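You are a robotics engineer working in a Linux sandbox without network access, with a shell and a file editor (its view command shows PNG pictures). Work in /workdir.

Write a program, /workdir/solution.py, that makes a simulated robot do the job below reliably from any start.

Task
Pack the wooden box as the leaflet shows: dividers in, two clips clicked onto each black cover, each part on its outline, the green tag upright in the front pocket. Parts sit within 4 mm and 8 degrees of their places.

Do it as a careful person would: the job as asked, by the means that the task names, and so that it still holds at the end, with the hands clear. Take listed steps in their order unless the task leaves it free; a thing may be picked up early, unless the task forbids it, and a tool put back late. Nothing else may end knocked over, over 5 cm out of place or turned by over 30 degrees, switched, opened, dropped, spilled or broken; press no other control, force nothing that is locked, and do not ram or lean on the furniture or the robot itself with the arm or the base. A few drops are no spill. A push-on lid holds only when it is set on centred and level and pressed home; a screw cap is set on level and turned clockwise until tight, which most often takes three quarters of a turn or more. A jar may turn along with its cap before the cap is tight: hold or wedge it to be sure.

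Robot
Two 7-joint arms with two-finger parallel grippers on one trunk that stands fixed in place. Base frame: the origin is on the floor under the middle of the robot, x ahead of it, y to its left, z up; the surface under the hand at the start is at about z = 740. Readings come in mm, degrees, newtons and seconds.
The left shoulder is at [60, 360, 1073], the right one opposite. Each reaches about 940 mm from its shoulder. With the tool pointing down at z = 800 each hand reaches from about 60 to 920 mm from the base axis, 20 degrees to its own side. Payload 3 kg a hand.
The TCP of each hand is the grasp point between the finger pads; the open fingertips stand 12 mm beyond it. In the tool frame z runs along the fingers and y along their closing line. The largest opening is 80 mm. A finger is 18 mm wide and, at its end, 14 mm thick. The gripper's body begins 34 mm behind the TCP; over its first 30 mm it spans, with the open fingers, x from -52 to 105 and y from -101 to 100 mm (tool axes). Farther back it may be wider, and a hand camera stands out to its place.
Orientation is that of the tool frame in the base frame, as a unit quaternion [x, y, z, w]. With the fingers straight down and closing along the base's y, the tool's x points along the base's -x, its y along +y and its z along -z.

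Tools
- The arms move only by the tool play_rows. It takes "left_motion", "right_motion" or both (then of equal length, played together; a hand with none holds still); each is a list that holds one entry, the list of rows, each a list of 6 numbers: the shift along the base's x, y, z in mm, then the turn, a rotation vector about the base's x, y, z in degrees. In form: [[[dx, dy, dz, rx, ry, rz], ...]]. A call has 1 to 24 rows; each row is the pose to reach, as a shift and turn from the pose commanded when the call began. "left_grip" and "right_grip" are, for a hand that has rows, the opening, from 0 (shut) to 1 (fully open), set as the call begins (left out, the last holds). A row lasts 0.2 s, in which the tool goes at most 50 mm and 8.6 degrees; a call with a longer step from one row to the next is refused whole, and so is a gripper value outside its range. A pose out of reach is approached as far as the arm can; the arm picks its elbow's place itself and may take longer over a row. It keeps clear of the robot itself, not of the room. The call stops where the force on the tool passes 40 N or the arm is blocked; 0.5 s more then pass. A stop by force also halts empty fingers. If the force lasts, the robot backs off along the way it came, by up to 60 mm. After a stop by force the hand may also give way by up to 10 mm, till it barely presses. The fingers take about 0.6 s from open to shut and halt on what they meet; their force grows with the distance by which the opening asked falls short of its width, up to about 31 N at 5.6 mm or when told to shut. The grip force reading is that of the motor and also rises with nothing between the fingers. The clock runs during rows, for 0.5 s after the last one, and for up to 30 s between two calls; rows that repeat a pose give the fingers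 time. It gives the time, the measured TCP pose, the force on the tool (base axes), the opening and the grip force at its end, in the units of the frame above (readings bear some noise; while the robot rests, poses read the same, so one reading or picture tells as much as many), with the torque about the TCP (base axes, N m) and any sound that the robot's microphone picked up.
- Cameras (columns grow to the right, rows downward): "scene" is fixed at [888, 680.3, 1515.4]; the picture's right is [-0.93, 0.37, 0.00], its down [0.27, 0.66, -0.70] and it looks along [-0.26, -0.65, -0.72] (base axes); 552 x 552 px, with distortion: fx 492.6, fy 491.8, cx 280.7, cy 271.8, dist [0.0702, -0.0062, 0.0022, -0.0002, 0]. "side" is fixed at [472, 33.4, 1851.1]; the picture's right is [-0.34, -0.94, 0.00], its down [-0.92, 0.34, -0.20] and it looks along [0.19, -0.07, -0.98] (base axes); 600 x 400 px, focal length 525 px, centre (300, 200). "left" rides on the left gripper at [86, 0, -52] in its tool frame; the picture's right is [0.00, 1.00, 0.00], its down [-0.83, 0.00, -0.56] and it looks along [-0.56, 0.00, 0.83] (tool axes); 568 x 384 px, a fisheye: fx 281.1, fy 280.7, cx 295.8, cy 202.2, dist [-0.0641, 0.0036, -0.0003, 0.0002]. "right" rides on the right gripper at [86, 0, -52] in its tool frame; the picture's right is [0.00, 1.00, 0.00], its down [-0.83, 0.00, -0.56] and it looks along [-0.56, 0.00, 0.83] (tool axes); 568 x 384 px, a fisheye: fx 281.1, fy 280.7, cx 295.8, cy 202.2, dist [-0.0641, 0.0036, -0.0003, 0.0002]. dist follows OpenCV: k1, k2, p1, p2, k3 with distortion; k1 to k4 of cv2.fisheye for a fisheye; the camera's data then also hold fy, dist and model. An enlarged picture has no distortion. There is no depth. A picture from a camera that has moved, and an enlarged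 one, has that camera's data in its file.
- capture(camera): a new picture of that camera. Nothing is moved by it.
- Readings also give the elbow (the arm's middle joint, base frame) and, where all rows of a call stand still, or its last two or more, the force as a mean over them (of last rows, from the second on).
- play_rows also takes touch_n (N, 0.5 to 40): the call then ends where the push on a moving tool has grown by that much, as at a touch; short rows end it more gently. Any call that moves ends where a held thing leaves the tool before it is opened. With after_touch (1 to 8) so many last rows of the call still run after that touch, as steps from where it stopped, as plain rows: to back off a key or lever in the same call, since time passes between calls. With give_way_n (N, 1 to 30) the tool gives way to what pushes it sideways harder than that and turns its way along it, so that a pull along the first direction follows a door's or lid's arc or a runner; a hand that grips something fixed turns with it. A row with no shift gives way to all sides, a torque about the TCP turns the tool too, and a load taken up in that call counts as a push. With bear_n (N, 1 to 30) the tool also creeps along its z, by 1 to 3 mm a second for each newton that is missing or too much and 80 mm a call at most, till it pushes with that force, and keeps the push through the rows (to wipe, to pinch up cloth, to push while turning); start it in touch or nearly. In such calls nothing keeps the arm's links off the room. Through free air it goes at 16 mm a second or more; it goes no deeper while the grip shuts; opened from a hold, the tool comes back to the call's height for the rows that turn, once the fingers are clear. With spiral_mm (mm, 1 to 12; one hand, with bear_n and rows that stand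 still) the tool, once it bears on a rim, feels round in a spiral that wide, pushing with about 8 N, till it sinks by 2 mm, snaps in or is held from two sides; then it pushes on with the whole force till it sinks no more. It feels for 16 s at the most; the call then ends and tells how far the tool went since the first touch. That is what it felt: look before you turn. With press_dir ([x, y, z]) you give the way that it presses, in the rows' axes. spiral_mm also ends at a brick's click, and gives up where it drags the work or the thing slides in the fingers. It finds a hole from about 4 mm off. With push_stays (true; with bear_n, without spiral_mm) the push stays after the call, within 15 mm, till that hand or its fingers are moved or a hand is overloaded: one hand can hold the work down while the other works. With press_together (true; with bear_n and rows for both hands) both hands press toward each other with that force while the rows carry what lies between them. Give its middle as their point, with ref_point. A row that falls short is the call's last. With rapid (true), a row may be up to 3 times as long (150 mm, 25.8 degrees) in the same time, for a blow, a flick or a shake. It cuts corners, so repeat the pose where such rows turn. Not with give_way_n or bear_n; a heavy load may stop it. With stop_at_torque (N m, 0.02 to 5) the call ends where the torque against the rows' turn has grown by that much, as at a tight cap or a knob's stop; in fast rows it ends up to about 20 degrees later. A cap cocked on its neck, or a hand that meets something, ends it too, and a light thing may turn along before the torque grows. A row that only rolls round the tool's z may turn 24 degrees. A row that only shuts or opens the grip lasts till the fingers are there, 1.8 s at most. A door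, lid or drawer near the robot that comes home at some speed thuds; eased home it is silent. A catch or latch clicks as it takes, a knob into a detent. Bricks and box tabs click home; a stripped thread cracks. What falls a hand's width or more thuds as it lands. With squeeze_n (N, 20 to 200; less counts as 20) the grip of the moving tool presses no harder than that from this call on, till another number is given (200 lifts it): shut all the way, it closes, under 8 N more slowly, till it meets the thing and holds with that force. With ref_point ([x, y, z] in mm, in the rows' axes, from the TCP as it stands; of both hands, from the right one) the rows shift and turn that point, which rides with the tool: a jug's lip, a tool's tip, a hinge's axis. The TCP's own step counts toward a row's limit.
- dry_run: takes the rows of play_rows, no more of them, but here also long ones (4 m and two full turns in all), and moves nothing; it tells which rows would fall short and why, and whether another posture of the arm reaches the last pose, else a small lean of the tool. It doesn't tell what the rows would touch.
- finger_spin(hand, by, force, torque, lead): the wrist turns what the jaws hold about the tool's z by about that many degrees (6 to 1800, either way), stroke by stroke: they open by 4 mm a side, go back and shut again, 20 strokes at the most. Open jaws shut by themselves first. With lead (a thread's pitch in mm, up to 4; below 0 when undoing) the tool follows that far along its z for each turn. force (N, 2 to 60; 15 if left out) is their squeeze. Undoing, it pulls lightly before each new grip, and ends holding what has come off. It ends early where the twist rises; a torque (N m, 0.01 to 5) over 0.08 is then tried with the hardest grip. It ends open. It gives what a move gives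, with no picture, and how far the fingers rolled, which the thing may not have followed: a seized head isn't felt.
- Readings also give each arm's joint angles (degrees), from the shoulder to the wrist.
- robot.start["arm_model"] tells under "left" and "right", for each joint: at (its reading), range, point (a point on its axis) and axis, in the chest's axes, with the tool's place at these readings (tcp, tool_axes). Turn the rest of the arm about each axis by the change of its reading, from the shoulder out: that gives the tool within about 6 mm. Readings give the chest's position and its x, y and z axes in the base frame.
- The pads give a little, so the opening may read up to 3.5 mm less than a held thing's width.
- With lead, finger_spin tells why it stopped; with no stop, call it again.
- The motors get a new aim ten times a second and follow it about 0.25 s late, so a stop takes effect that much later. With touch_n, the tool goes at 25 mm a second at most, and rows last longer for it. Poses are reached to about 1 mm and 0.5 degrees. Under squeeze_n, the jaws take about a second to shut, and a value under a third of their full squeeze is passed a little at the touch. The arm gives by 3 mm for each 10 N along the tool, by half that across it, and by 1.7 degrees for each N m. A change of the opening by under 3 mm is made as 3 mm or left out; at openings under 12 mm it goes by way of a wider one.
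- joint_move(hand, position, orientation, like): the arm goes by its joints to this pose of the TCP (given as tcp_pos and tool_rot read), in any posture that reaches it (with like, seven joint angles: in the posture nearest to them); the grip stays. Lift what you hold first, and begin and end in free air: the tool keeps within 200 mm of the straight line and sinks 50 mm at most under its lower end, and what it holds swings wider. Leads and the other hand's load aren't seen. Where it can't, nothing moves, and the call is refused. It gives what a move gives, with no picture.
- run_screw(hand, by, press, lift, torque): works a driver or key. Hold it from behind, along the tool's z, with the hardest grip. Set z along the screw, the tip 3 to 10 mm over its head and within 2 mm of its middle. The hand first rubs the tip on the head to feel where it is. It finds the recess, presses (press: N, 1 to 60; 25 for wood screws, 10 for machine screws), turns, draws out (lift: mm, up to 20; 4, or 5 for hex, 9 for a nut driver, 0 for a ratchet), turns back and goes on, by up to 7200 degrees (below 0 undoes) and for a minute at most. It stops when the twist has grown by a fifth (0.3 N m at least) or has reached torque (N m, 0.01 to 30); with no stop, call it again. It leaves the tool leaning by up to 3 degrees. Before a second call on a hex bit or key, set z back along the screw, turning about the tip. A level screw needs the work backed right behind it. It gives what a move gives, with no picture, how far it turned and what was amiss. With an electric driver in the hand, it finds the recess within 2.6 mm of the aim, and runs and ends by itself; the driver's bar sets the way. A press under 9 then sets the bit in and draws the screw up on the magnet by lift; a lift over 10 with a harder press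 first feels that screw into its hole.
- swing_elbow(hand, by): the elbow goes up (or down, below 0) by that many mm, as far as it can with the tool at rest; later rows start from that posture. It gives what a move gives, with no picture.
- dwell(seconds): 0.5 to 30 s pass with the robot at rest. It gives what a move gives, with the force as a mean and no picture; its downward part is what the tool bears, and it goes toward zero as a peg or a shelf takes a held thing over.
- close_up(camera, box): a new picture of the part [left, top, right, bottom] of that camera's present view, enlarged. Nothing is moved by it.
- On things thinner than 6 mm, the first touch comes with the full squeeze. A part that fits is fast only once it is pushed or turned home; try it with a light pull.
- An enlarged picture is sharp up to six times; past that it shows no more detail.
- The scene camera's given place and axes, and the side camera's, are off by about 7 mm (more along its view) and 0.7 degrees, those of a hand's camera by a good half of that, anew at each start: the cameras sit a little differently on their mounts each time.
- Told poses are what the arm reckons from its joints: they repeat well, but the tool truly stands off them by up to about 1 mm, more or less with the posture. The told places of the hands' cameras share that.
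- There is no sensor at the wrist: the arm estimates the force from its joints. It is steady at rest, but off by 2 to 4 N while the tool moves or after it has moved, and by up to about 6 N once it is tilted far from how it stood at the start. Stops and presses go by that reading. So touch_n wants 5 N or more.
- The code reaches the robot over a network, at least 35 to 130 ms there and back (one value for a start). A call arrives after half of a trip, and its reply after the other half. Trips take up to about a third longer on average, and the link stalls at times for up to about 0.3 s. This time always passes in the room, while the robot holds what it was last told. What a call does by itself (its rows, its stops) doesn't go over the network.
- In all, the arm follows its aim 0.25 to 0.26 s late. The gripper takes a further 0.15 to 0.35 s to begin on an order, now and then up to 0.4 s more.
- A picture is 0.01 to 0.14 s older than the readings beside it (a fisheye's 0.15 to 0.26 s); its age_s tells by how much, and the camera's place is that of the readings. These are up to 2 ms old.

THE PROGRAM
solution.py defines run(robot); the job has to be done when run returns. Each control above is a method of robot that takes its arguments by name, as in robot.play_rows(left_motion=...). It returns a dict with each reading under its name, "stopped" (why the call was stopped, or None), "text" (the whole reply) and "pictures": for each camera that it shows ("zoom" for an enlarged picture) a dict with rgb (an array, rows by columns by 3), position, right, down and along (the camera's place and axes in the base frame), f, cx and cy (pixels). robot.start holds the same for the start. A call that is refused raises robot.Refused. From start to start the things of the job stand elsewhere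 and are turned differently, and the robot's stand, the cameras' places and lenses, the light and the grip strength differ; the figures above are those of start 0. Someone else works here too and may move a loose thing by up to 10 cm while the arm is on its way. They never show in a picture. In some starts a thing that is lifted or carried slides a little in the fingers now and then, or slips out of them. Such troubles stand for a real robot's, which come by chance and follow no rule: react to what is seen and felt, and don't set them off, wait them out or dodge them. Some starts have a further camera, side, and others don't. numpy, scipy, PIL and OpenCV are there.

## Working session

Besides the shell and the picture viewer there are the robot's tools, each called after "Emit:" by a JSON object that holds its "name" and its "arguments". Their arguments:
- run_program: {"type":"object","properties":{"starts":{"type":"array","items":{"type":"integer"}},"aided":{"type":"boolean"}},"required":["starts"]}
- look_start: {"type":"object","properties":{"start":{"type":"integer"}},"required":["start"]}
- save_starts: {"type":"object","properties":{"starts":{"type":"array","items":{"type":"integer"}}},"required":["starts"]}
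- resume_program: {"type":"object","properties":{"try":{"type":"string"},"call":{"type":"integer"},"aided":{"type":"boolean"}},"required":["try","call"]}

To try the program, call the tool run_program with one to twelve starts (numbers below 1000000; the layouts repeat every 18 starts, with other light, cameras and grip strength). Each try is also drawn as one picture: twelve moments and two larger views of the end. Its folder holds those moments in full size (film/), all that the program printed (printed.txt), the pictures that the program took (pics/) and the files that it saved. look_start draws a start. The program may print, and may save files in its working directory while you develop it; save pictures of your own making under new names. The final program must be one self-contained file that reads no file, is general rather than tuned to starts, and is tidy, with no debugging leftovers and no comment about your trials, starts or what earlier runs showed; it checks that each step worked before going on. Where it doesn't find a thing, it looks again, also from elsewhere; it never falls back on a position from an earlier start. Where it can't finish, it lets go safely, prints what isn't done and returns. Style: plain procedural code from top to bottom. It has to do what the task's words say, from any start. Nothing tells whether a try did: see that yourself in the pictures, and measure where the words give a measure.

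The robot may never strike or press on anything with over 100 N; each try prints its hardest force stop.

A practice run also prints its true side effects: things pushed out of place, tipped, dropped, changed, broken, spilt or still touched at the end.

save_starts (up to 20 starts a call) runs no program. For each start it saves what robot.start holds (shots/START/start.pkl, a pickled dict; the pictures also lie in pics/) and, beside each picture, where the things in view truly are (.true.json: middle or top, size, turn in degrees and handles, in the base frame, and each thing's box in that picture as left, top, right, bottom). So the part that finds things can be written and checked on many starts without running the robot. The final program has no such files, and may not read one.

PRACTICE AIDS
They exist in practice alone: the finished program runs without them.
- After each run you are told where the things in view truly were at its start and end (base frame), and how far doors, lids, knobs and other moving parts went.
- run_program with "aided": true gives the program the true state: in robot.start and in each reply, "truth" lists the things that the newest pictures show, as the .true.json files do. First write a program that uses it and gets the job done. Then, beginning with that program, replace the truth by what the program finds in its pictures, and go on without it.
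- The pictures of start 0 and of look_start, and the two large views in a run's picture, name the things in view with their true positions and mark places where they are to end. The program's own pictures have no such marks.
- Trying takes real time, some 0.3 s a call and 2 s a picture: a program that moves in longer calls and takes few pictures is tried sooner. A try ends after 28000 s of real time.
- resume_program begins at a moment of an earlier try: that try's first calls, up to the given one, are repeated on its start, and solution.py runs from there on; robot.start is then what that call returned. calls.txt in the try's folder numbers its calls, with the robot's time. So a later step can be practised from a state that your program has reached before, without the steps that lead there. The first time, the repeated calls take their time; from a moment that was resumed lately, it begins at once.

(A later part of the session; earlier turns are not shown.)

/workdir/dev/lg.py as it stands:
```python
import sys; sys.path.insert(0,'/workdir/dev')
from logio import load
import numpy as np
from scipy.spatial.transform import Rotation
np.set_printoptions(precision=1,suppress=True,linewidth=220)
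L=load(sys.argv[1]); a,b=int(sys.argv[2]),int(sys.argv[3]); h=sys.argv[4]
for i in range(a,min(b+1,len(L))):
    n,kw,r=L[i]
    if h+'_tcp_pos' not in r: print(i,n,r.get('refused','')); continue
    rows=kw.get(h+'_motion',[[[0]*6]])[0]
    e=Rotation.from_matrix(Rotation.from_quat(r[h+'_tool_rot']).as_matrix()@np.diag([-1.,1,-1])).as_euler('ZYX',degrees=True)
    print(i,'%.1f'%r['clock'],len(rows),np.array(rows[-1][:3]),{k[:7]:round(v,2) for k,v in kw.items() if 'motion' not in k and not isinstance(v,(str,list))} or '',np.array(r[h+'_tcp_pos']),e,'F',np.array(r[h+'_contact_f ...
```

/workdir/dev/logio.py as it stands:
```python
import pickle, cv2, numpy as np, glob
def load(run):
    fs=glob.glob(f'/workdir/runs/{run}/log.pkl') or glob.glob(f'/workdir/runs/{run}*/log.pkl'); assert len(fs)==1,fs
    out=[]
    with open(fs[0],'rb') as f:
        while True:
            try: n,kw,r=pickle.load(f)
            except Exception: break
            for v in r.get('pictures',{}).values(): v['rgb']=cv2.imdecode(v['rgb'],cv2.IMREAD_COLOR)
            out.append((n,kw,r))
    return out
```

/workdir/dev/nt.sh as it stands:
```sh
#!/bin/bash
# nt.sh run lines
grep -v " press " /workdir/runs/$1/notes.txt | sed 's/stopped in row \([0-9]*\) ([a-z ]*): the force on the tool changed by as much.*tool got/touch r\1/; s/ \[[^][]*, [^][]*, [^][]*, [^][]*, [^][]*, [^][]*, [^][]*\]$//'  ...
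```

View /workdir/dev/m.png

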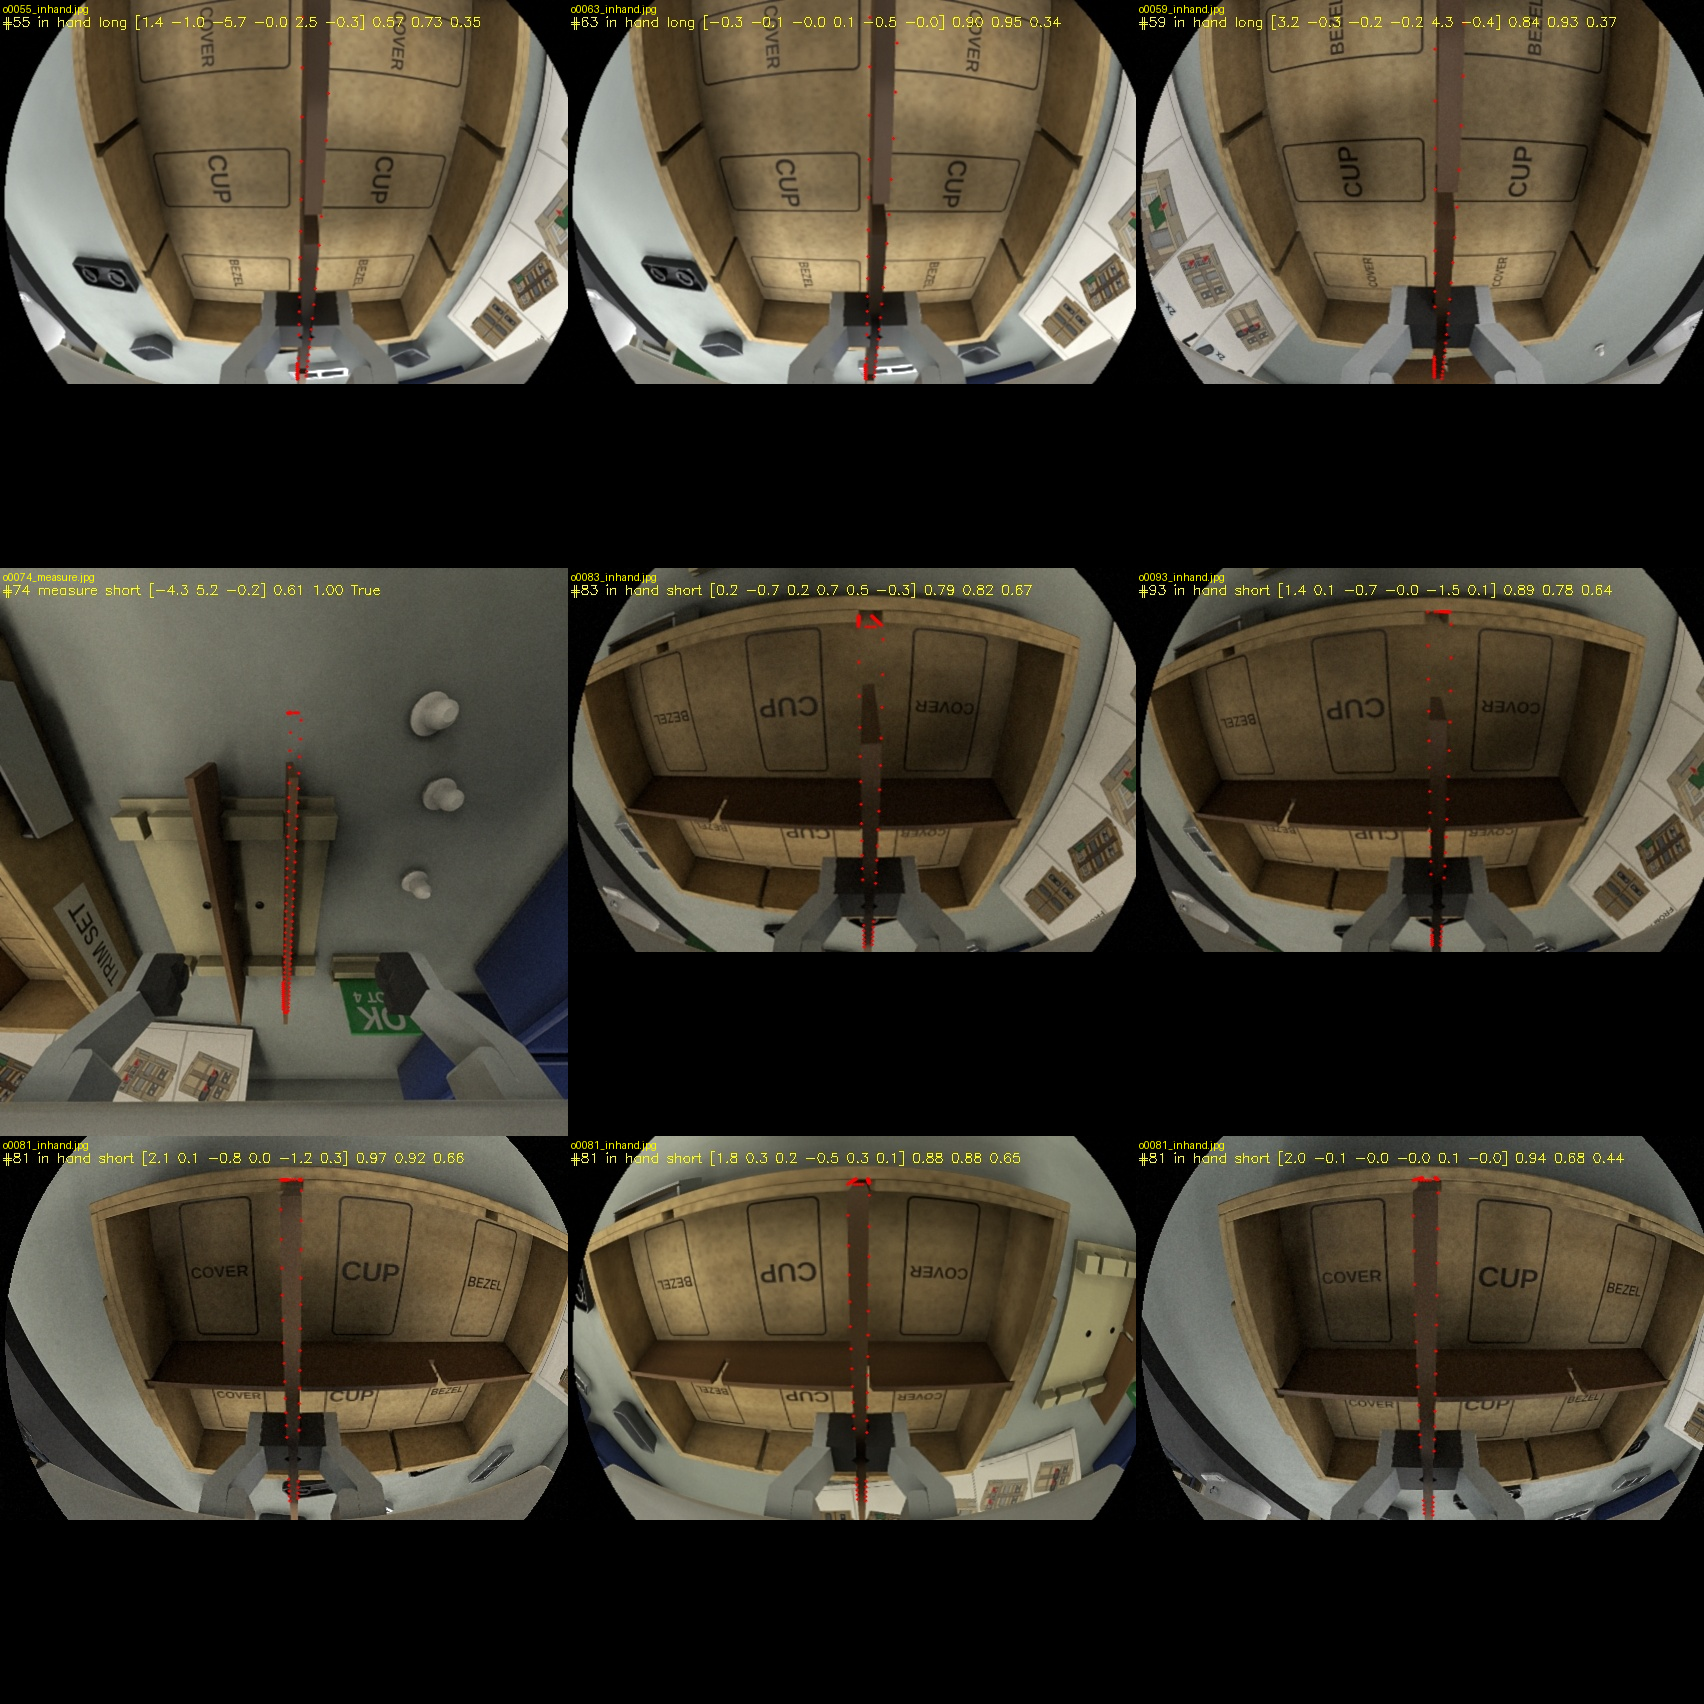

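```bash
cd /workdir; python dev/lg.py 015_start111 78 81 left; python dev/lg.py 015_start125 184 192 left; grep -n "" runs/015_start125/notes.txt | tail -4; for s in 114 115 123; do echo "--- $s"; dev/nt.sh 015_start$s 400 | grep -v "^#[0-9]* stop" | grep -vE " box | long | short " | cut -c1-90 | grep -E "job|hand|put|CHECK|False|things|pressed" | tail -42 | awk '/pressed|put/{k=$2; if(p[k]++>7) next} {print}'; done
```

```text
78 143.3 12 [  0.1  -0.9 -21.5] {'touch_n': 8} [714.8 269.9 790. ] [0.  0.2 0. ] F [-0.7  1.1 -0.2] w 30.5  
79 144.4 1 [0. 0. 0.] {'left_gr': 0.0} [715.3 269.8 790.4] [0.  0.2 0. ] F [-0.5  0.3 -0.3] w 3.4  
80 145.9 6 [ 0.  0. 25.]  [715.3 270.4 814.1] [0.  0.2 0. ] F [-1.   0.8 -1.7] w 0.0  stopped in row 6 (left hand): 
184 325.9 1 [0 0 0]  [ 469.8  440.1 1040.2] [-0.1 10.  -0. ] F [-0.3  0.1  0.2] w 80.1  
185 330.3 1 [0 0 0]  [ 469.9  440.  1040.2] [-0.1 10.  -0. ] F [ 0.1  0.4 -0.3] w 80.1  
186 close_up 
187 capture 
188 close_up 
189 close_up 
190 331.8 1 [0 0 0]  [ 469.8  440.3 1040.1] [-0.1 10.  -0. ] F [ 0.2  0.4 -0.1] w 80.1  stopped in row 3 (right hand):
191 332.6 1 [0 0 0]  [ 469.8  440.2 1040.2] [-0.1 10.  -0. ] F [ 0.1  0.5 -0.1] w 80.1  
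192 334.0 1 [0 0 0]  [ 469.6  440.3 1040.2] [-0.1  9.9 -0. ] F [ 0.3  0.5 -0.2] w 80.1  
57:#187 box [-0.3 0.3 -0.0] 0.79 0.48
58:#188 measure cover [0.2 0.0 -0.1] 0.47 0.95 True
59:#189 socket [-0.0 0.1] 0.77 1.00
60:#190 stop right stopped in row 3 (right hand): the held thing left the tool; the commanded pose is now the measured one [484.9 -315.0 827.8] for [484.9 -315.0 828.1] [-42.6, 14.4, 43.5, 149.8, -27.1, 21.8, -32.8]
--- 114
#46 things
#121 == job cover left 90 -8 13 [653.3 -228.7] [688.2 161.7] True 56.78
#133 in hand cover [-1.3 -1.0 1.6 6.7 -1.6 0.9] 0.57 0.58 0.60
#141 put cover left 1.11 3.10
#148 CHECK cover [1.7 -1.0] -0.19
#148 == job cover right 90 0 9 [825.0 -170.1] [520.0 -120.0] False 73.23
#166 things
#166 == job cover right 90 0 9 [824.4 -170.3] [520.0 -120.0] False 73.13
#176 in hand cover [0.1 -0.6 0.1 6.6 -0.6 0.2] 0.69 0.70 0.60
#182 put cover right 0.85 1.90
#185 == job cover left 90 0 0 [520.0 -120.0] [798.3 149.9] True 14.55
#198 in hand cover [-0.6 -0.0 0.4 -0.2 -0.8 0.0] 0.69 0.69 0.57
#206 put cover left 0.27 -1.00
#213 CHECK cover [-0.5 -0.6] -0.32
#213 == job clip left 0 0 0 [525.3 399.5] [663.3 161.4] True 16.49
#223 in hand clip [0.7 -0.1 0.1 -0.1 0.2 0.0] 0.68 0.58 0.50
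#250 pressed [0.7 -0.7 -1.3] 13.20 snap
#257 CHECK clip [1.3 -1.2] 59.97
#257 == job clip left 0 0 0 [598.1 343.5] [712.0 156.9] True 16.75
#267 in hand clip [-0.7 -0.0 -0.3 -0.0 0.2 0.0] 0.95 0.96 0.46
#298 pressed [0.7 -0.7 0.3] 15.20 snap
#305 CHECK clip [1.1 -1.8] 47.79
#309 CHECK cover [1.4 -2.1] 0.05
#309 == job clip left 0 0 0 [753.4 461.0] [773.9 153.0] True 17.96
#319 in hand clip [-0.7 0.2 3.5 0.0 -5.5 -0.0] 0.46 0.55 0.55
#341 pressed [-0.1 -0.1 2.2] 4.40 
#344 in hand clip [-0.5 0.1 -0.1 0.0 -0.1 0.0] 0.50 0.46 0.54
#364 pressed [-0.2 -0.4 2.3] 4.30 
#367 in hand clip [-0.0 0.1 0.0 0.0 -0.1 0.0] 0.56 0.54 0.54
#387 pressed [-0.6 -0.1 2.3] 3.30 
#390 in hand clip [-0.1 -0.1 0.0 0.0 -0.1 -0.0] 0.62 0.57 0.54
#409 pressed [-0.2 -0.0 1.9] 4.50 
#412 in hand clip [-0.0 -0.1 -0.1 0.0 0.0 -0.0] 0.56 0.49 0.54
#432 pressed [-0.1 0.5 2.2] 3.80 
#435 in hand clip [-0.0 0.1 0.0 -0.0 -0.1 0.0] 0.47 0.54 0.54
#473 pressed [0.6 -0.4 1.6] 17.50 
--- 115
#45 things
#72 things
#150 == job cover right 90 0 5 [571.3 -249.5] [662.1 75.2] True 26.50
#162 in hand cover [-1.7 0.4 0.2 4.7 -0.9 0.4] 0.69 0.70 0.63
#170 put cover right 0.21 -3.30
#177 CHECK cover [0.8 -1.1] 0.44
#177 == job cover right 90 0 9 [767.9 -235.2] [520.0 40.0] False 70.87
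#193 things
#193 == job cover right 90 0 9 [767.5 -235.3] [520.0 40.0] False 70.87
#203 in hand cover [-0.3 -0.2 0.6 6.9 -0.5 0.2] 0.71 0.70 0.64
#209 put cover right -0.09 -1.20
#212 == job cover left 90 0 0 [520.0 40.0] [772.3 67.1] True 14.49
#225 in hand cover [-1.0 -0.1 1.0 0.1 -0.9 0.1] 0.69 0.69 0.59
#233 put cover left 0.23 0.40
#240 CHECK cover [0.6 -1.9] 0.08
#240 == job clip left 0 0 0 [550.7 330.4] [637.5 75.3] True 16.54
#250 in hand clip [-0.6 -0.0 -0.2 -0.0 0.1 0.0] 0.65 0.45 0.46
#281 pressed [1.0 -0.5 -0.0] 16.40 snap
#288 CHECK clip [0.4 -1.5] 60.38
#288 == job clip left 0 0 0 [558.9 426.4] [685.8 72.6] True 16.75
#298 in hand clip [-0.7 0.1 0.1 -0.1 -0.0 0.0] 0.86 0.91 0.46
#328 pressed [1.1 -0.4 -0.1] 14.90 snap
#335 CHECK clip [-0.2 -3.5] 48.65
#339 CHECK cover [0.2 -2.5] 0.69
#339 == job clip left 0 0 0 [627.7 426.9] [746.0 69.0] True 17.54
#349 in hand clip [-0.2 -0.0 -0.0 0.0 0.2 -0.0] 0.61 0.57 0.46
#382 pressed [1.0 -0.1 -0.1] 16.30 snap
#389 CHECK clip [-0.1 -2.3] 60.18
#389 == job clip left 0 0 0 [436.5 351.8] [794.3 65.0] True 31.88
#399 in hand clip [-0.9 0.0 -0.2 -0.0 0.0 0.0] 0.70 0.56 0.46
#433 pressed [0.8 -0.1 0.5] 15.70 snap
#440 CHECK clip [0.7 -1.1] 53.74
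#444 CHECK cover [0.1 -2.6] 0.24
--- 123
#172 CHECK cover [0.2 -0.8] -0.14
#172 == job clip left 0 0 0 [533.8 236.2] [568.5 -147.0] True 16.99
#184 in hand clip [0.0 0.2 0.6 -0.0 -0.2 0.0] 0.89 0.93 0.49
#215 pressed [0.4 -0.5 0.2] 14.70 snap
#222 CHECK clip [-0.3 -1.8] 65.82
#222 == job clip left 0 0 0 [607.8 323.0] [563.0 -98.6] True 16.76
#232 in hand clip [-1.0 0.2 0.1 -0.0 -0.5 -0.0] 0.56 0.35 0.46
#259 pressed [0.7 -0.8 -0.4] 12.90 snap
#266 CHECK clip [-0.5 -0.2] -0.43
#270 CHECK cover [-0.7 -0.2] -0.22
#270 == job clip left 0 0 0 [699.1 290.1] [556.2 -34.4] True 18.72
#281 in hand clip [-0.8 0.2 0.1 -0.0 -0.3 0.0] 0.77 0.84 0.46
#308 pressed [0.6 -0.9 0.0] 12.60 snap
#315 CHECK clip [-0.1 -2.0] 60.04
#315 == job clip left 0 -16 0 [689.8 330.6] [551.8 13.3] True 67.50
#325 in hand clip [0.1 0.3 0.2 -0.1 -0.2 -0.0] 0.59 0.45 0.45
#355 pressed [0.6 -0.6 -0.5] 15.00 snap
#362 CHECK clip [0.2 0.1] 24.42
#366 CHECK cover [-0.0 -0.2] -0.00
#366 == job cup right 90 0 0 [475.3 -333.2] [660.2 -109.6] True 21.64
#378 in hand cup [0.2 0.0 0.0 0.1 -0.1 -0.1] 0.75 0.74 0.88
#386 put cup right 0.30 -0.90
#393 measure cup [0.8 -0.3 0.3] 0.91 1.00 False
#396 measure cup [0.9 -0.4 0.3] 0.92 0.94 False
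#399 measure cup [1.2 0.1 0.3] 0.89 1.00 False
#406 things
#434 things
#462 things
#490 things
#490 == job cup right 90 8 0 [867.6 -385.8] [660.3 -110.2] True 35.13
#500 in hand cup [-0.7 0.2 -0.1 -0.2 0.0 -0.1] 0.79 0.79 0.88
#507 put cup right 29.78 -0.50
#510 in hand cup [0.1 -0.0 -0.1 -0.0 0.0 0.1] 0.75 0.75 0.88
#517 put cup right 30.01 -0.10
#520 in hand cup [0.0 0.0 -0.0 -0.1 -0.0 0.0] 0.75 0.75 0.88
#527 put cup right 30.12 -0.30
#530 in hand cup [-0.1 0.0 0.0 -0.0 -0.0 0.0] 0.75 0.75 0.88
#537 put cup right 30.18 -0.60
#540 in hand cup [0.1 -0.0 -0.0 0.0 0.1 -0.0] 0.73 0.74 0.88
#547 put cup right 29.89 -0.90
#550 in hand cup [-0.1 0.0 0.0 -0.0 -0.1 0.0] 0.76 0.76 0.88
#557 put cup right 29.77 -0.50
```

```bash
cd /workdir && wc -l src/*.py && cat src/00_head.py src/05_pose.py src/10_arm.py
```

```text
   53 src/00_head.py
   73 src/05_pose.py
  104 src/10_arm.py
  109 src/20_see.py
  167 src/30_fit.py
  211 src/40_find.py
  176 src/50_plan.py
  428 src/60_do.py
   27 src/70_run.py
 1348 total
"""Packs the trim set into the wooden box in the order of the leaflet. Lengths in mm, angles in degrees."""
import cv2
import numpy as np
from scipy import ndimage
from scipy.optimize import least_squares
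from scipy.spatial.transform import Rotation

SIDE = {"left": 1, "right": -1}
OTHER = {"left": "right", "right": "left"}
ARM_LENGTH = 719.0
DOWN = np.diag([-1.0, 1.0, -1.0])
TABLE = 740.0
TOTE = 76.0
LEAFLET_SLOPE = 1.25
MAP_LOW, MAP_HIGH, MAP_PITCH = (200.0, -850.0), (1150.0, 850.0), 3.0

# The box in its own frame: the origin is the middle of its floor and the pocket is toward -y.
FLOOR = 10.0
RIM = 48.0
BOX_INNER = (141.0, 108.0)
BOX_SEAM = (146.0, 113.0)
BOX_OUTER = (152.0, 119.0)
COLUMN = {"cover": -96.0, "cup": 0.0, "bezel": 96.0}
ROWS = (-55.0, 55.0)
CROSS_SLOTS = (-48.0, 48.0)
POCKET = (85.0, -122.5, 10.0)

# The things in their own frames: the origin is the middle of the foot.
SIZE = {kind: np.array(size, float) for kind, size in dict(
    long=(290, 4, 46), short=(224, 4, 46), tag=(60, 4, 64),
    cover=(42, 96, 15), bezel=(44, 96, 17), cup=(44, 96, 30), clip=(20, 20, 24)).items()}
COUNT = dict(long=1, short=2, tag=1, cover=2, bezel=2, cup=2, clip=4)
PLATES = ("long", "short", "tag")
RACK_FOOT = 6.0
RACK_BARS = (-73.0, 73.0)
SOCKETS = (-24.0, 24.0)
SOCKET_FLOOR, SOCKET_TOP = 8.9, 13.0

# The leaflet's steps: what goes where in the box, and its turn there.
STEPS = ([("long", (0, 0, 0), 0)] + [("short", (x, 0, 0), 90) for x in CROSS_SLOTS]
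         + [("cover", (COLUMN["cover"], y, 0), 0) for y in ROWS]
         + [("clip", (COLUMN["cover"], y + socket, SOCKET_FLOOR), 0) for y in ROWS for socket in SOCKETS]
         + [(kind, (COLUMN[kind], y, 0), 0) for kind in ("cup", "bezel") for y in ROWS] + [("tag", POCKET, 0)])

RETRIES = ((0, 0), (0, 0), (0, 1.3), (0, -1.3), (1.3, 0), (-1.3, 0))
ANY, DARK, LIGHT, LINE = 0, 1, -1, 2

S = {}


class Stuck(Exception):
    """The job can't go on."""


# ------------------------------------------------------------------ poses

def framed(p, axes):
    pose = np.eye(4)
    pose[:3, :3], pose[:3, 3] = axes, p
    return pose


def pose_at(p, yaw=0.0):
    return framed(p, Rotation.from_euler("z", yaw, degrees=True).as_matrix())


def tool_at(p, yaw, pitch=0.0, roll=0.0):
    """The tool pointing down, its camera behind it as seen along `yaw`, leaning ahead by `pitch`."""
    return framed(p, Rotation.from_euler("ZYX", [yaw, -pitch, roll], degrees=True).as_matrix() @ DOWN)


def nudge(change):
    """The pose for a shift and a rotation vector."""
    return framed(change[:3], Rotation.from_rotvec(change[3:], degrees=True).as_matrix())


def change_of(start, end):
    """The shift and rotation vector, in the base's axes, from one pose to another."""
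    return np.r_[end[:3, 3] - start[:3, 3], Rotation.from_matrix(end[:3, :3] @ start[:3, :3].T).as_rotvec(degrees=True)]


def shifted(pose, by):
    return framed(pose[:3, 3] + by, pose[:3, :3])


def raised(pose, by):
    return shifted(pose, [0, 0, by])


def placed(pose, points):
    return np.asarray(points, float) @ pose[:3, :3].T + pose[:3, 3]


def within(pose, points):
    return (np.asarray(points, float) - pose[:3, 3]) @ pose[:3, :3]


def yaw_of(pose):
    return np.degrees(np.arctan2(pose[1, 0], pose[0, 0]))


def tilt_of(pose):
    return np.degrees(np.arccos(min(1.0, pose[2, 2])))


def wrap(angle, period=360.0):
    return (angle + period / 2) % period - period / 2


def seat_of(step):
    """Where a step's thing belongs, in the box's frame."""
    return pose_at(*STEPS[step][1:])


def packed(*kinds):
    return [thing for thing in S["things"] if thing["step"] is not None and thing["kind"] in kinds]


def steps_left():
    return [step for step in range(len(STEPS)) if all(thing["step"] != step for thing in S["things"])]


def corners_of(kind):
    x, y, z = SIZE[kind] / [2, 2, 1]
    return np.array([(a, b, c) for a in (-x, x) for b in (-y, y) for c in (0, z)])


# ------------------------------------------------------------------ moving the arms

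def tool_pose(hand):
    return framed(S["read"][hand + "_tcp_pos"], Rotation.from_quat(S["read"][hand + "_tool_rot"]).as_matrix())


def width(hand):
    return S["read"][hand + "_width"]


def push(hand):
    return S["read"][hand + "_contact_force"][2]


def bearing(hand, p):
    """The direction of p as seen from the hand's shoulder."""
    d = np.asarray(p)[:2] - S["shoulder"][hand][:2]
    return np.degrees(np.arctan2(d[1], d[0]))


def easy_yaw(hand, p):
    """The yaw that puts the last joint in the middle of its range."""
    return bearing(hand, p) - SIDE[hand] * 50


def angles(hand, pose):
    """Yaw, pitch and roll of a tool pose; the yaw is the whole turn that the wrist would take."""
    yaw, pitch, roll = Rotation.from_matrix(pose[:3, :3] @ DOWN).as_euler("ZYX", degrees=True)
    middle = easy_yaw(hand, pose[:3, 3])
    return np.array([middle + wrap(yaw - middle), -pitch, roll])


def reach_left(hand, pose):
    """How far the arm could still stretch at this tool pose."""
    d = S["shoulder"][hand] - placed(pose, [0, 0, -207])
    height = d @ pose[:3, 2]
    return ARM_LENGTH - np.hypot(np.linalg.norm(d - height * pose[:3, 2]) - 88, height)


def in_reach(hand, pose):
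    """The pose, drawn back toward the shoulder if the arm is too short for it."""
    back = -pose_at([0, 0, 0], bearing(hand, pose[:3, 3]))[:3, 0]
    for _ in range(200):
        if reach_left(hand, pose) < 3:
            pose = shifted(pose, 2 * back)
    return pose


def between(hand, start, end, step):
    """Tool poses along the straight way from one pose to another, easing in and out."""
    a, b = np.r_[start[:3, 3], angles(hand, start)], np.r_[end[:3, 3], angles(hand, end)]
    count = int(max(1, np.ceil(np.linalg.norm((b - a)[:3]) / step), np.ceil(np.linalg.norm((b - a)[3:]) / 7)))
    shares = np.arange(1, count + 1) / count
    if count >= 4:
        shares = np.r_[(0.4 + np.arange(count) * (count - 0.8) / (count - 1)) / count, 1.0]
    return [tool_at(q[:3], *q[3:]) for q in a + np.outer(shares, b - a)]


def play(hand, poses, **options):
    """Play tool poses as rows; False if the arm was stopped or fell short."""
    for first in range(0, len(poses), 24):
        part = poses[first:first + 24]
        rows = np.round([change_of(S["aim"][hand], pose) for pose in part], 3).tolist()
        S["read"] = S["robot"].play_rows(**{hand + "_motion": [rows]}, **options)
        S["heard"] += S["read"].get("heard", "")
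        if S["read"]["stopped"] or "out of reach" in S["read"]["text"]:
            note("stop", hand, S["read"]["stopped"], tool_pose(hand)[:3, 3], "for", part[-1][:3, 3], S["read"][hand + "_joint angles"])
            S["aim"][hand] = tool_pose(hand)
            return False
        S["aim"][hand] = part[-1]
    return True


def move(hand, pose, step=35.0, rest=0, **options):
    """Go straight to a pose, `step` mm a row at the most, then hold still for `rest` rows."""
    return play(hand, between(hand, S["aim"][hand], pose, step) + [pose] * rest, **options)


def set_grip(hand, opening):
    play(hand, [S["aim"][hand]], **{hand + "_grip": opening / 80})


def trimmed(hand, pose):
    """The pose to command so that the tool, which lags its aim a little, comes to `pose`."""
    lag = change_of(tool_pose(hand), S["aim"][hand])
    return framed(pose[:3, 3] + lag[:3], nudge(lag)[:3, :3] @ pose[:3, :3])


def settle(hand, pose):
    """Bring the measured tool pose onto a nearby pose."""
    for _ in range(3):
        miss = change_of(tool_pose(hand), pose)
        if np.abs(miss[:3]).max() > 0.2 or np.abs(miss[3:]).max() > 0.2:
            move(hand, trimmed(hand, pose), step=8, rest=1)


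def lower(hand, pose, step=2.0):
    """Go down to a pose slowly and stop at a touch; gives how far above it the tool ended."""
    goal = trimmed(hand, pose)
    if not move(hand, goal, step=step, touch_n=8):
        move(hand, goal, step=1.0, touch_n=8)
    return tool_pose(hand)[2, 3] - pose[2, 3]
```

```bash
cd /workdir && cat src/20_see.py src/30_fit.py
```

```text
# ------------------------------------------------------------------ pictures

def told_camera(picture):
    u, _, v = np.linalg.svd(np.array([picture["right"], picture["down"], picture["along"]]).T)
    return framed(picture["position"], u @ v)


def view_of(hand, picture):
    """A picture with the pose of the tool that took it and the blocks (fingers, body) in its way."""
    axes = told_camera(picture)[:3, :3] @ S["told mount"][hand][:3, :3].T
    half = width(hand) / 2
    blocks = [((-28, -105, -80), (28, 105, -33))]
    for side in (-1, 1):
        for depth, near, far, low, high in ((10, 0, 16, -8, 13), (11, 3, 28, -24, -6), (13, 9, 45, -36, -18)):
            ys = sorted([side * (half + near), side * (half + far)])
            blocks.append(((-depth, ys[0], low), (depth, ys[1], high)))
    return dict(picture, hand=hand, tool=framed(tool_pose(hand)[:3, 3], axes), blocks=blocks, colour=picture["rgb"].astype(np.float32))


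def look(hand, at=None, span=None):
    """Take a picture; with `at` and `span`, enlarged to that many mm round that point."""
    if at is None:
        return view_of(hand, S["robot"].capture(camera=hand)["pictures"][hand])
    whole = view_of(hand, S["lens"][hand])
    whole["tool"] = tool_pose(hand)
    rows, columns = whole["rgb"].shape[:2]
    half = np.clip(whole["f"] * span / 2 / np.linalg.norm(eye(whole) - at), 40, rows / 2 - 2)
    middle = np.clip(project(whole, at), half + 1, np.array([columns, rows]) - half - 1)
    box = [int(v) for v in (*(middle - half), *(middle + half))]
    return view_of(hand, S["robot"].close_up(camera=hand, box=box)["pictures"]["zoom"])


def camera(view):
    return view["tool"] @ S["mount"][view["hand"]]


def eye(view):
    return camera(view)[:3, 3]


def project(view, points):
    q = within(camera(view), points)
    if view.get("model") == "fisheye":
        radius = np.hypot(q[..., 0], q[..., 1]) + 1e-9
        angle = np.arctan2(radius, q[..., 2])
        scale = angle * np.polyval([*view["dist"][::-1], 1], angle ** 2) / radius
    else:
        scale = 1 / np.maximum(q[..., 2], 1e-3)
    return q[..., :2] * scale[..., None] * [view["f"], view.get("fy", view["f"])] + [view["cx"], view["cy"]]


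def blocked(start, points, low, high):
    """Whether the sight lines from `start` to the points pass through the block low..high."""
    along = points - start
    along = np.where(np.abs(along) < 1e-9, 1e-9, along)
    a, b = (np.asarray(low) - start) / along, (np.asarray(high) - start) / along
    enter, leave = np.minimum(a, b).max(-1), np.maximum(a, b).min(-1)
    return (enter < leave) & (enter < 1) & (leave > 0)


def cell_of(points):
    """A number for the compartment, wall or outside that points of the box's frame lie over."""
    x, y = points[..., 0], points[..., 1]
    inner = (np.abs(x) < BOX_INNER[0] - 1) & (np.abs(y) < BOX_INNER[1] - 1)
    outer = (np.abs(x) < BOX_OUTER[0] + 1) & (np.abs(y) < BOX_OUTER[1] + 1)
    cell = 0
    for divider in packed("long", "short"):
        cell = 3 * cell + np.digitize(within(seat_of(divider["step"]), points)[..., 1], [-3, 3])
    return np.where(inner, cell, np.where(outer, -1, -2))


def sees(view, points):
    """Which points are in the picture and not behind the hand or the walls of the box."""
    rows, columns = view["rgb"].shape[:2]
    u = project(view, points)
    seen = (u > 4).all(-1) & (u < [columns - 5, rows - 5]).all(-1)
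    q = within(camera(view), points)
    seen &= q[..., 2] > 0.5 * np.linalg.norm(q, axis=-1)
    start, ends = within(view["tool"], eye(view)), within(view["tool"], points[seen])
    clear = ~np.any([blocked(start, ends, low, high) for low, high in view["blocks"]], axis=0)
    if S["box"] is not None:
        start, ends = within(S["box"], eye(view)), within(S["box"], points[seen])
        share = np.clip((RIM - 3 - ends[:, 2]) / (start[2] - ends[:, 2]), 0, 1)
        clear &= cell_of(ends) == cell_of(ends + (start - ends) * share[:, None])
    seen[seen] = clear
    return seen


def sample(image, pixels):
    flat = pixels.reshape(len(pixels), -1, 2).astype(np.float32)
    values = cv2.remap(image, flat, None, cv2.INTER_LINEAR, borderMode=cv2.BORDER_REPLICATE)
    return values.reshape(pixels.shape[:-1] + image.shape[2:])


def grid(low, high, pitch):
    """Ground points from low to high; rows run along y and columns along x."""
    return np.stack(np.meshgrid(np.arange(low[0], high[0], pitch), np.arange(low[1], high[1], pitch)), -1)


def from_above(view, ground, z):
    """The picture laid on the level z, and how sharp it is there (0 where it shows nothing)."""
    points = np.dstack([ground, np.full(ground.shape[:2], z)])
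    rays = eye(view) - points
    sharp = rays[..., 2] / np.linalg.norm(rays, axis=-1) ** 2 * 250
    coarse = sees(view, points[::3, ::3]).astype(np.uint8)
    seen = cv2.erode(coarse, np.ones((3, 3))).repeat(3, 0).repeat(3, 1)[:len(points), :points.shape[1]]
    return sample(view["colour"], project(view, points)), (seen * sharp ** 2).astype(np.float32)


# ------------------------------------------------------------------ edge models of the things
# An edge sample is a row of: point, direction (outside on its right) and how it looks.

def strokes(corners, looks, gap=4.0):
    corners = np.asarray(corners, float)
    steps = np.diff(corners, axis=0)
    lengths = np.linalg.norm(steps, axis=1) + 1e-9
    marks = np.r_[0, np.cumsum(lengths)]
    count = max(1, round(marks[-1] / gap))
    at = (np.arange(count) + 0.5) * marks[-1] / count
    k = np.searchsorted(marks, at) - 1
    along = steps[k] / lengths[k, None]
    return np.c_[corners[k] + along * (at - marks[k])[:, None], along, np.full(count, looks)]


def ring(half_x, half_y, radius, z, looks, middle=(0, 0), gap=4.0):
    """Samples along a level rectangle with round corners."""
    corners = [(middle[0] + sx * (half_x - radius) + radius * np.cos(a),
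                middle[1] + sy * (half_y - radius) + radius * np.sin(a), z)
               for k, (sx, sy) in enumerate(((1, 1), (-1, 1), (-1, -1), (1, -1)))
               for a in np.linspace(k, k + 1, 10) * np.pi / 2]
    return strokes(corners + corners[:1], looks, gap)


def facing(edges, seen_from):
    """For each sample of a ring, the tangent of the angle by which its wall faces the eye."""
    to_eye = seen_from - edges[:, :3]
    return (to_eye[:, 0] * edges[:, 4] - to_eye[:, 1] * edges[:, 3]) / np.abs(to_eye[:, 2])


def plate_edges(kind, seen_from, carried):
    """Both edges of a standing plate's top and its outline; the lower part only while it is carried."""
    x, y, z = SIZE[kind] / [2, 2, 1]
    rows = [ring(x, y, 0, z, ANY, gap=x / 18)]
    for end in (-1, 1):
        for face in (-1, 1):
            if (seen_from[0] * end > x) != (seen_from[1] * face > y):
                rows.append(strokes([(end * x, face * y, 2 if carried else z - 30), (end * x, face * y, z - 2)], ANY, 2.0))
        rows.append(strokes([(end * x, -1.0, z), (end * x, 1.0, z)], ANY, 0.5))
    if carried:
        foot = ring(x, y, 0, 0, ANY, gap=x / 18)
        rows.append(foot[facing(foot, seen_from) > 0.1])
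    return np.vstack(rows)


def clip_edges(seen_from):
    flange, foot = ring(9.8, 9.8, 9.8, 6.0, LIGHT, gap=1.6), ring(8, 8, 8, 0.4, ANY, gap=1.6)
    flange[facing(flange, seen_from) > 0.7, 6] = ANY
    ray = seen_from - flange[:, :3]
    passing = [np.linalg.norm((flange[:, :3] + ray * ((z - 6) / ray[:, 2:]))[:, :2], axis=1) for z in (9, 13, 17, 21)]
    rows = [flange[np.min(passing, axis=0) > 7], foot[facing(foot, seen_from) > 0.75], ring(3, 3, 3, 24, LIGHT, gap=1.6)]
    if np.hypot(*seen_from[:2]) > 0.5 * seen_from[2]:
        across = np.array([-seen_from[1], seen_from[0], 0]) / np.hypot(*seen_from[:2]) * 5.9
        rows += [strokes([side * across + [0, 0, 14], side * across + [0, 0, 20]], ANY, 1.2) for side in (-1, 1)]
    return np.vstack(rows)


def socket_edges(y, gap):
    return np.vstack([ring(r, r, r, SOCKET_TOP, looks, (0, y), gap) for r, looks in ((9.3, DARK), (11.7, LIGHT))])


def cover_edges(seen_from, clips):
    top, foot = ring(20.8, 47.5, 9, 14.5, DARK, gap=2.5), ring(21, 47.75, 9, 1.5, DARK, gap=2.5)
    rows = [top[facing(top, seen_from) <= 0], foot[facing(foot, seen_from) > 0], ring(18.4, 45.3, 7, 14.5, DARK, gap=4)]
    for y in SOCKETS:
        socket = np.array([0, y, SOCKET_FLOOR])
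        filled = any(np.linalg.norm(clip - socket) < 15 for clip in clips)
        rows.append(clip_edges(seen_from - socket) + [*socket, 0, 0, 0, 0] if filled else socket_edges(y, 2.5))
    return np.vstack(rows)


def edges_of(kind, pose, seen_from):
    """The edges, in its own frame, that a thing at this pose shows to an eye at `seen_from`."""
    seen_from = within(pose, seen_from)
    if kind == "box":
        rows = [ring(*BOX_SEAM, 0, RIM, LINE, gap=8), ring(*BOX_INNER, 0, RIM, ANY, gap=12), ring(*BOX_OUTER, 0, RIM, ANY, gap=12)]
        return np.vstack(rows + [ring(22.3, 47.3, 4, 0, LINE, STEPS[step][1], 6) for step in steps_left() if STEPS[step][0] in COLUMN])
    if kind == "cover":
        return cover_edges(seen_from, [within(pose, clip["pose"][:3, 3]) for clip in packed("clip")])
    if kind == "socket":
        return socket_edges(0, 1.2)
    if kind == "cup":
        return np.vstack([ring(22.1, 48, 13, 30, ANY, gap=3), ring(18.2, 44.1, 9.5, 30, DARK, gap=3)])
    if kind == "bezel":
        return np.vstack([ring(21.6, 47.2, 0, 17, ANY, gap=3)] + [ring(14.3, 17.7, 0, 17, ANY, (0, y), 3) for y in (-21, 21)])
    return clip_edges(seen_from) if kind == "clip" else plate_edges(kind, seen_from, S["carried"] is not None)


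# ------------------------------------------------------------------ fitting the models to pictures

def edge_strengths(view, pixels, across, looks, unit, steps):
    """Edge strength at half units along the normal through each pixel, `steps` to either side."""
    along = across[:, ::-1] * [1, -1]
    offsets = np.arange(-steps - 8, steps + 9) / 2
    spots = (pixels[:, None, None] + unit[:, None, None, None] * (
        across[:, None, None] * offsets[:, None, None] + along[:, None, None] * np.arange(-2, 3)[:, None]))
    colour = sample(view["colour"], spots).mean(2)
    level = ndimage.uniform_filter1d(colour.mean(2), 33, axis=1, mode="wrap") + 15
    slope = ndimage.gaussian_filter1d(colour, 1.8, axis=1, order=1) * 4.5
    dip = ndimage.gaussian_filter1d(colour.mean(2), 2.4, axis=1, order=2) * 17
    looks = looks[:, None]
    strength = np.select([looks == ANY, looks == LINE], [np.sqrt((slope ** 2).mean(2)), dip], slope.mean(2) * looks)
    return np.maximum(strength / level, 0)[:, 8:-8]


def align(kind, pose, views, spread, frame=None, mount_spread=np.zeros(6), search=True):
    """Move a pose by about `spread` (mm and degrees in `frame`) till the model lies on the pictures.

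    With `mount_spread` the camera's seat on the hand is fitted too. Gives the pose, the share of the
    visible edges that were found and the share of the model that was visible."""
    frame = pose if frame is None else frame
    hand, spread = views[0]["hand"], np.r_[spread, mount_spread]
    mount, scales, back = S["mount"][hand], np.diag(spread)[spread > 0], np.linalg.inv(frame) @ pose

    def moved(x):
        S["mount"][hand] = mount @ nudge((x @ scales)[6:])
        return frame @ nudge((x @ scales)[:6]) @ back

    x, dice = np.zeros(len(scales)), np.random.default_rng(0).normal(size=(2000, len(scales)))
    for wide in (True, False, False, False)[0 if search else 1:]:
        slopes, strengths, total = [], [], 0
        for view in views:
            now = moved(x)
            edges = edges_of(kind, now, eye(view))
            total += len(edges)
            edges = edges[sees(view, placed(now, edges[:, :3]))]
            if len(edges) == 0:
                continue
            points = placed(now, edges[:, :3])
            pixels = project(view, points)
            along = project(view, placed(now, edges[:, :3] + 0.05 * edges[:, 3:6])) - pixels
            across = along[:, ::-1] * [-1, 1] / (np.linalg.norm(along, axis=1)[:, None] + 1e-9)
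            unit = np.maximum(1, view["f"] / np.linalg.norm(points - eye(view), axis=1) / 2.5)
            steps = 90 if wide else 8
            strengths.append(edge_strengths(view, pixels, across, edges[:, 6], unit, steps))
            shifts = [project(view, placed(moved(x + 0.01 * e), edges[:, :3])) - pixels for e in np.eye(len(x))]
            slopes.append(np.einsum("kni,ni->nk", shifts, across) * 200 / unit[:, None])
        if sum(map(len, slopes)) < 8:
            return moved(0 * x), 0.0, 0.0
        slopes, strengths = np.vstack(slopes), np.vstack(strengths)
        scores, each = strengths / (strengths + 0.12), np.arange(len(slopes))
        if wide:
            typical, parents = np.median(np.linalg.norm(slopes, axis=1)), x[None]
            for share in (1, 0.3, 0.15, 0.07, 0.03):
                soft = ndimage.gaussian_filter1d(scores, max(0.5, share * typical / 10), axis=1)
                trials = np.vstack([parents, parents[np.arange(len(dice)) % len(parents)] + share * dice])
                index = np.clip(np.rint(trials @ slopes.T).astype(int) + steps, 0, 2 * steps)
                ranks = np.argsort(0.002 * (trials ** 2).sum(1) - soft[each, index].mean(1))
                parents = trials[ranks[:int(2 + 60 * share)]]
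            x = parents[0]
            continue
        middle = strengths[:, 1:-1]
        peaks = (middle >= strengths[:, :-2]) & (middle > strengths[:, 2:])
        k = np.argmax(peaks * scores[:, 1:-1] * np.exp(-(np.arange(1 - steps, steps) / 5) ** 2), axis=1) + 1
        a, b, c = strengths[each, k - 1], strengths[each, k], strengths[each, k + 1]
        found = peaks[each, k - 1] & (b > 0.03)
        offsets = k - steps + found * (a - c) / np.minimum(2 * (a - 2 * b + c), -1e-9)
        change = 0 * x
        for _ in range(6):
            miss = offsets - slopes @ change
            weights = found * scores[each, k] / (1 + (miss / 1.2) ** 2) * 0.3
            change = np.linalg.solve(slopes.T * weights @ slopes + np.eye(len(x)), slopes.T * weights @ offsets - x)
        x = x + change
    clear = np.clip((b - strengths.mean(1)) / 0.05, 0, 1) * (b > 0.7 * strengths.max(1))
    return moved(x), np.mean(found * (np.abs(miss) < 2) * clear), len(slopes) / total
```

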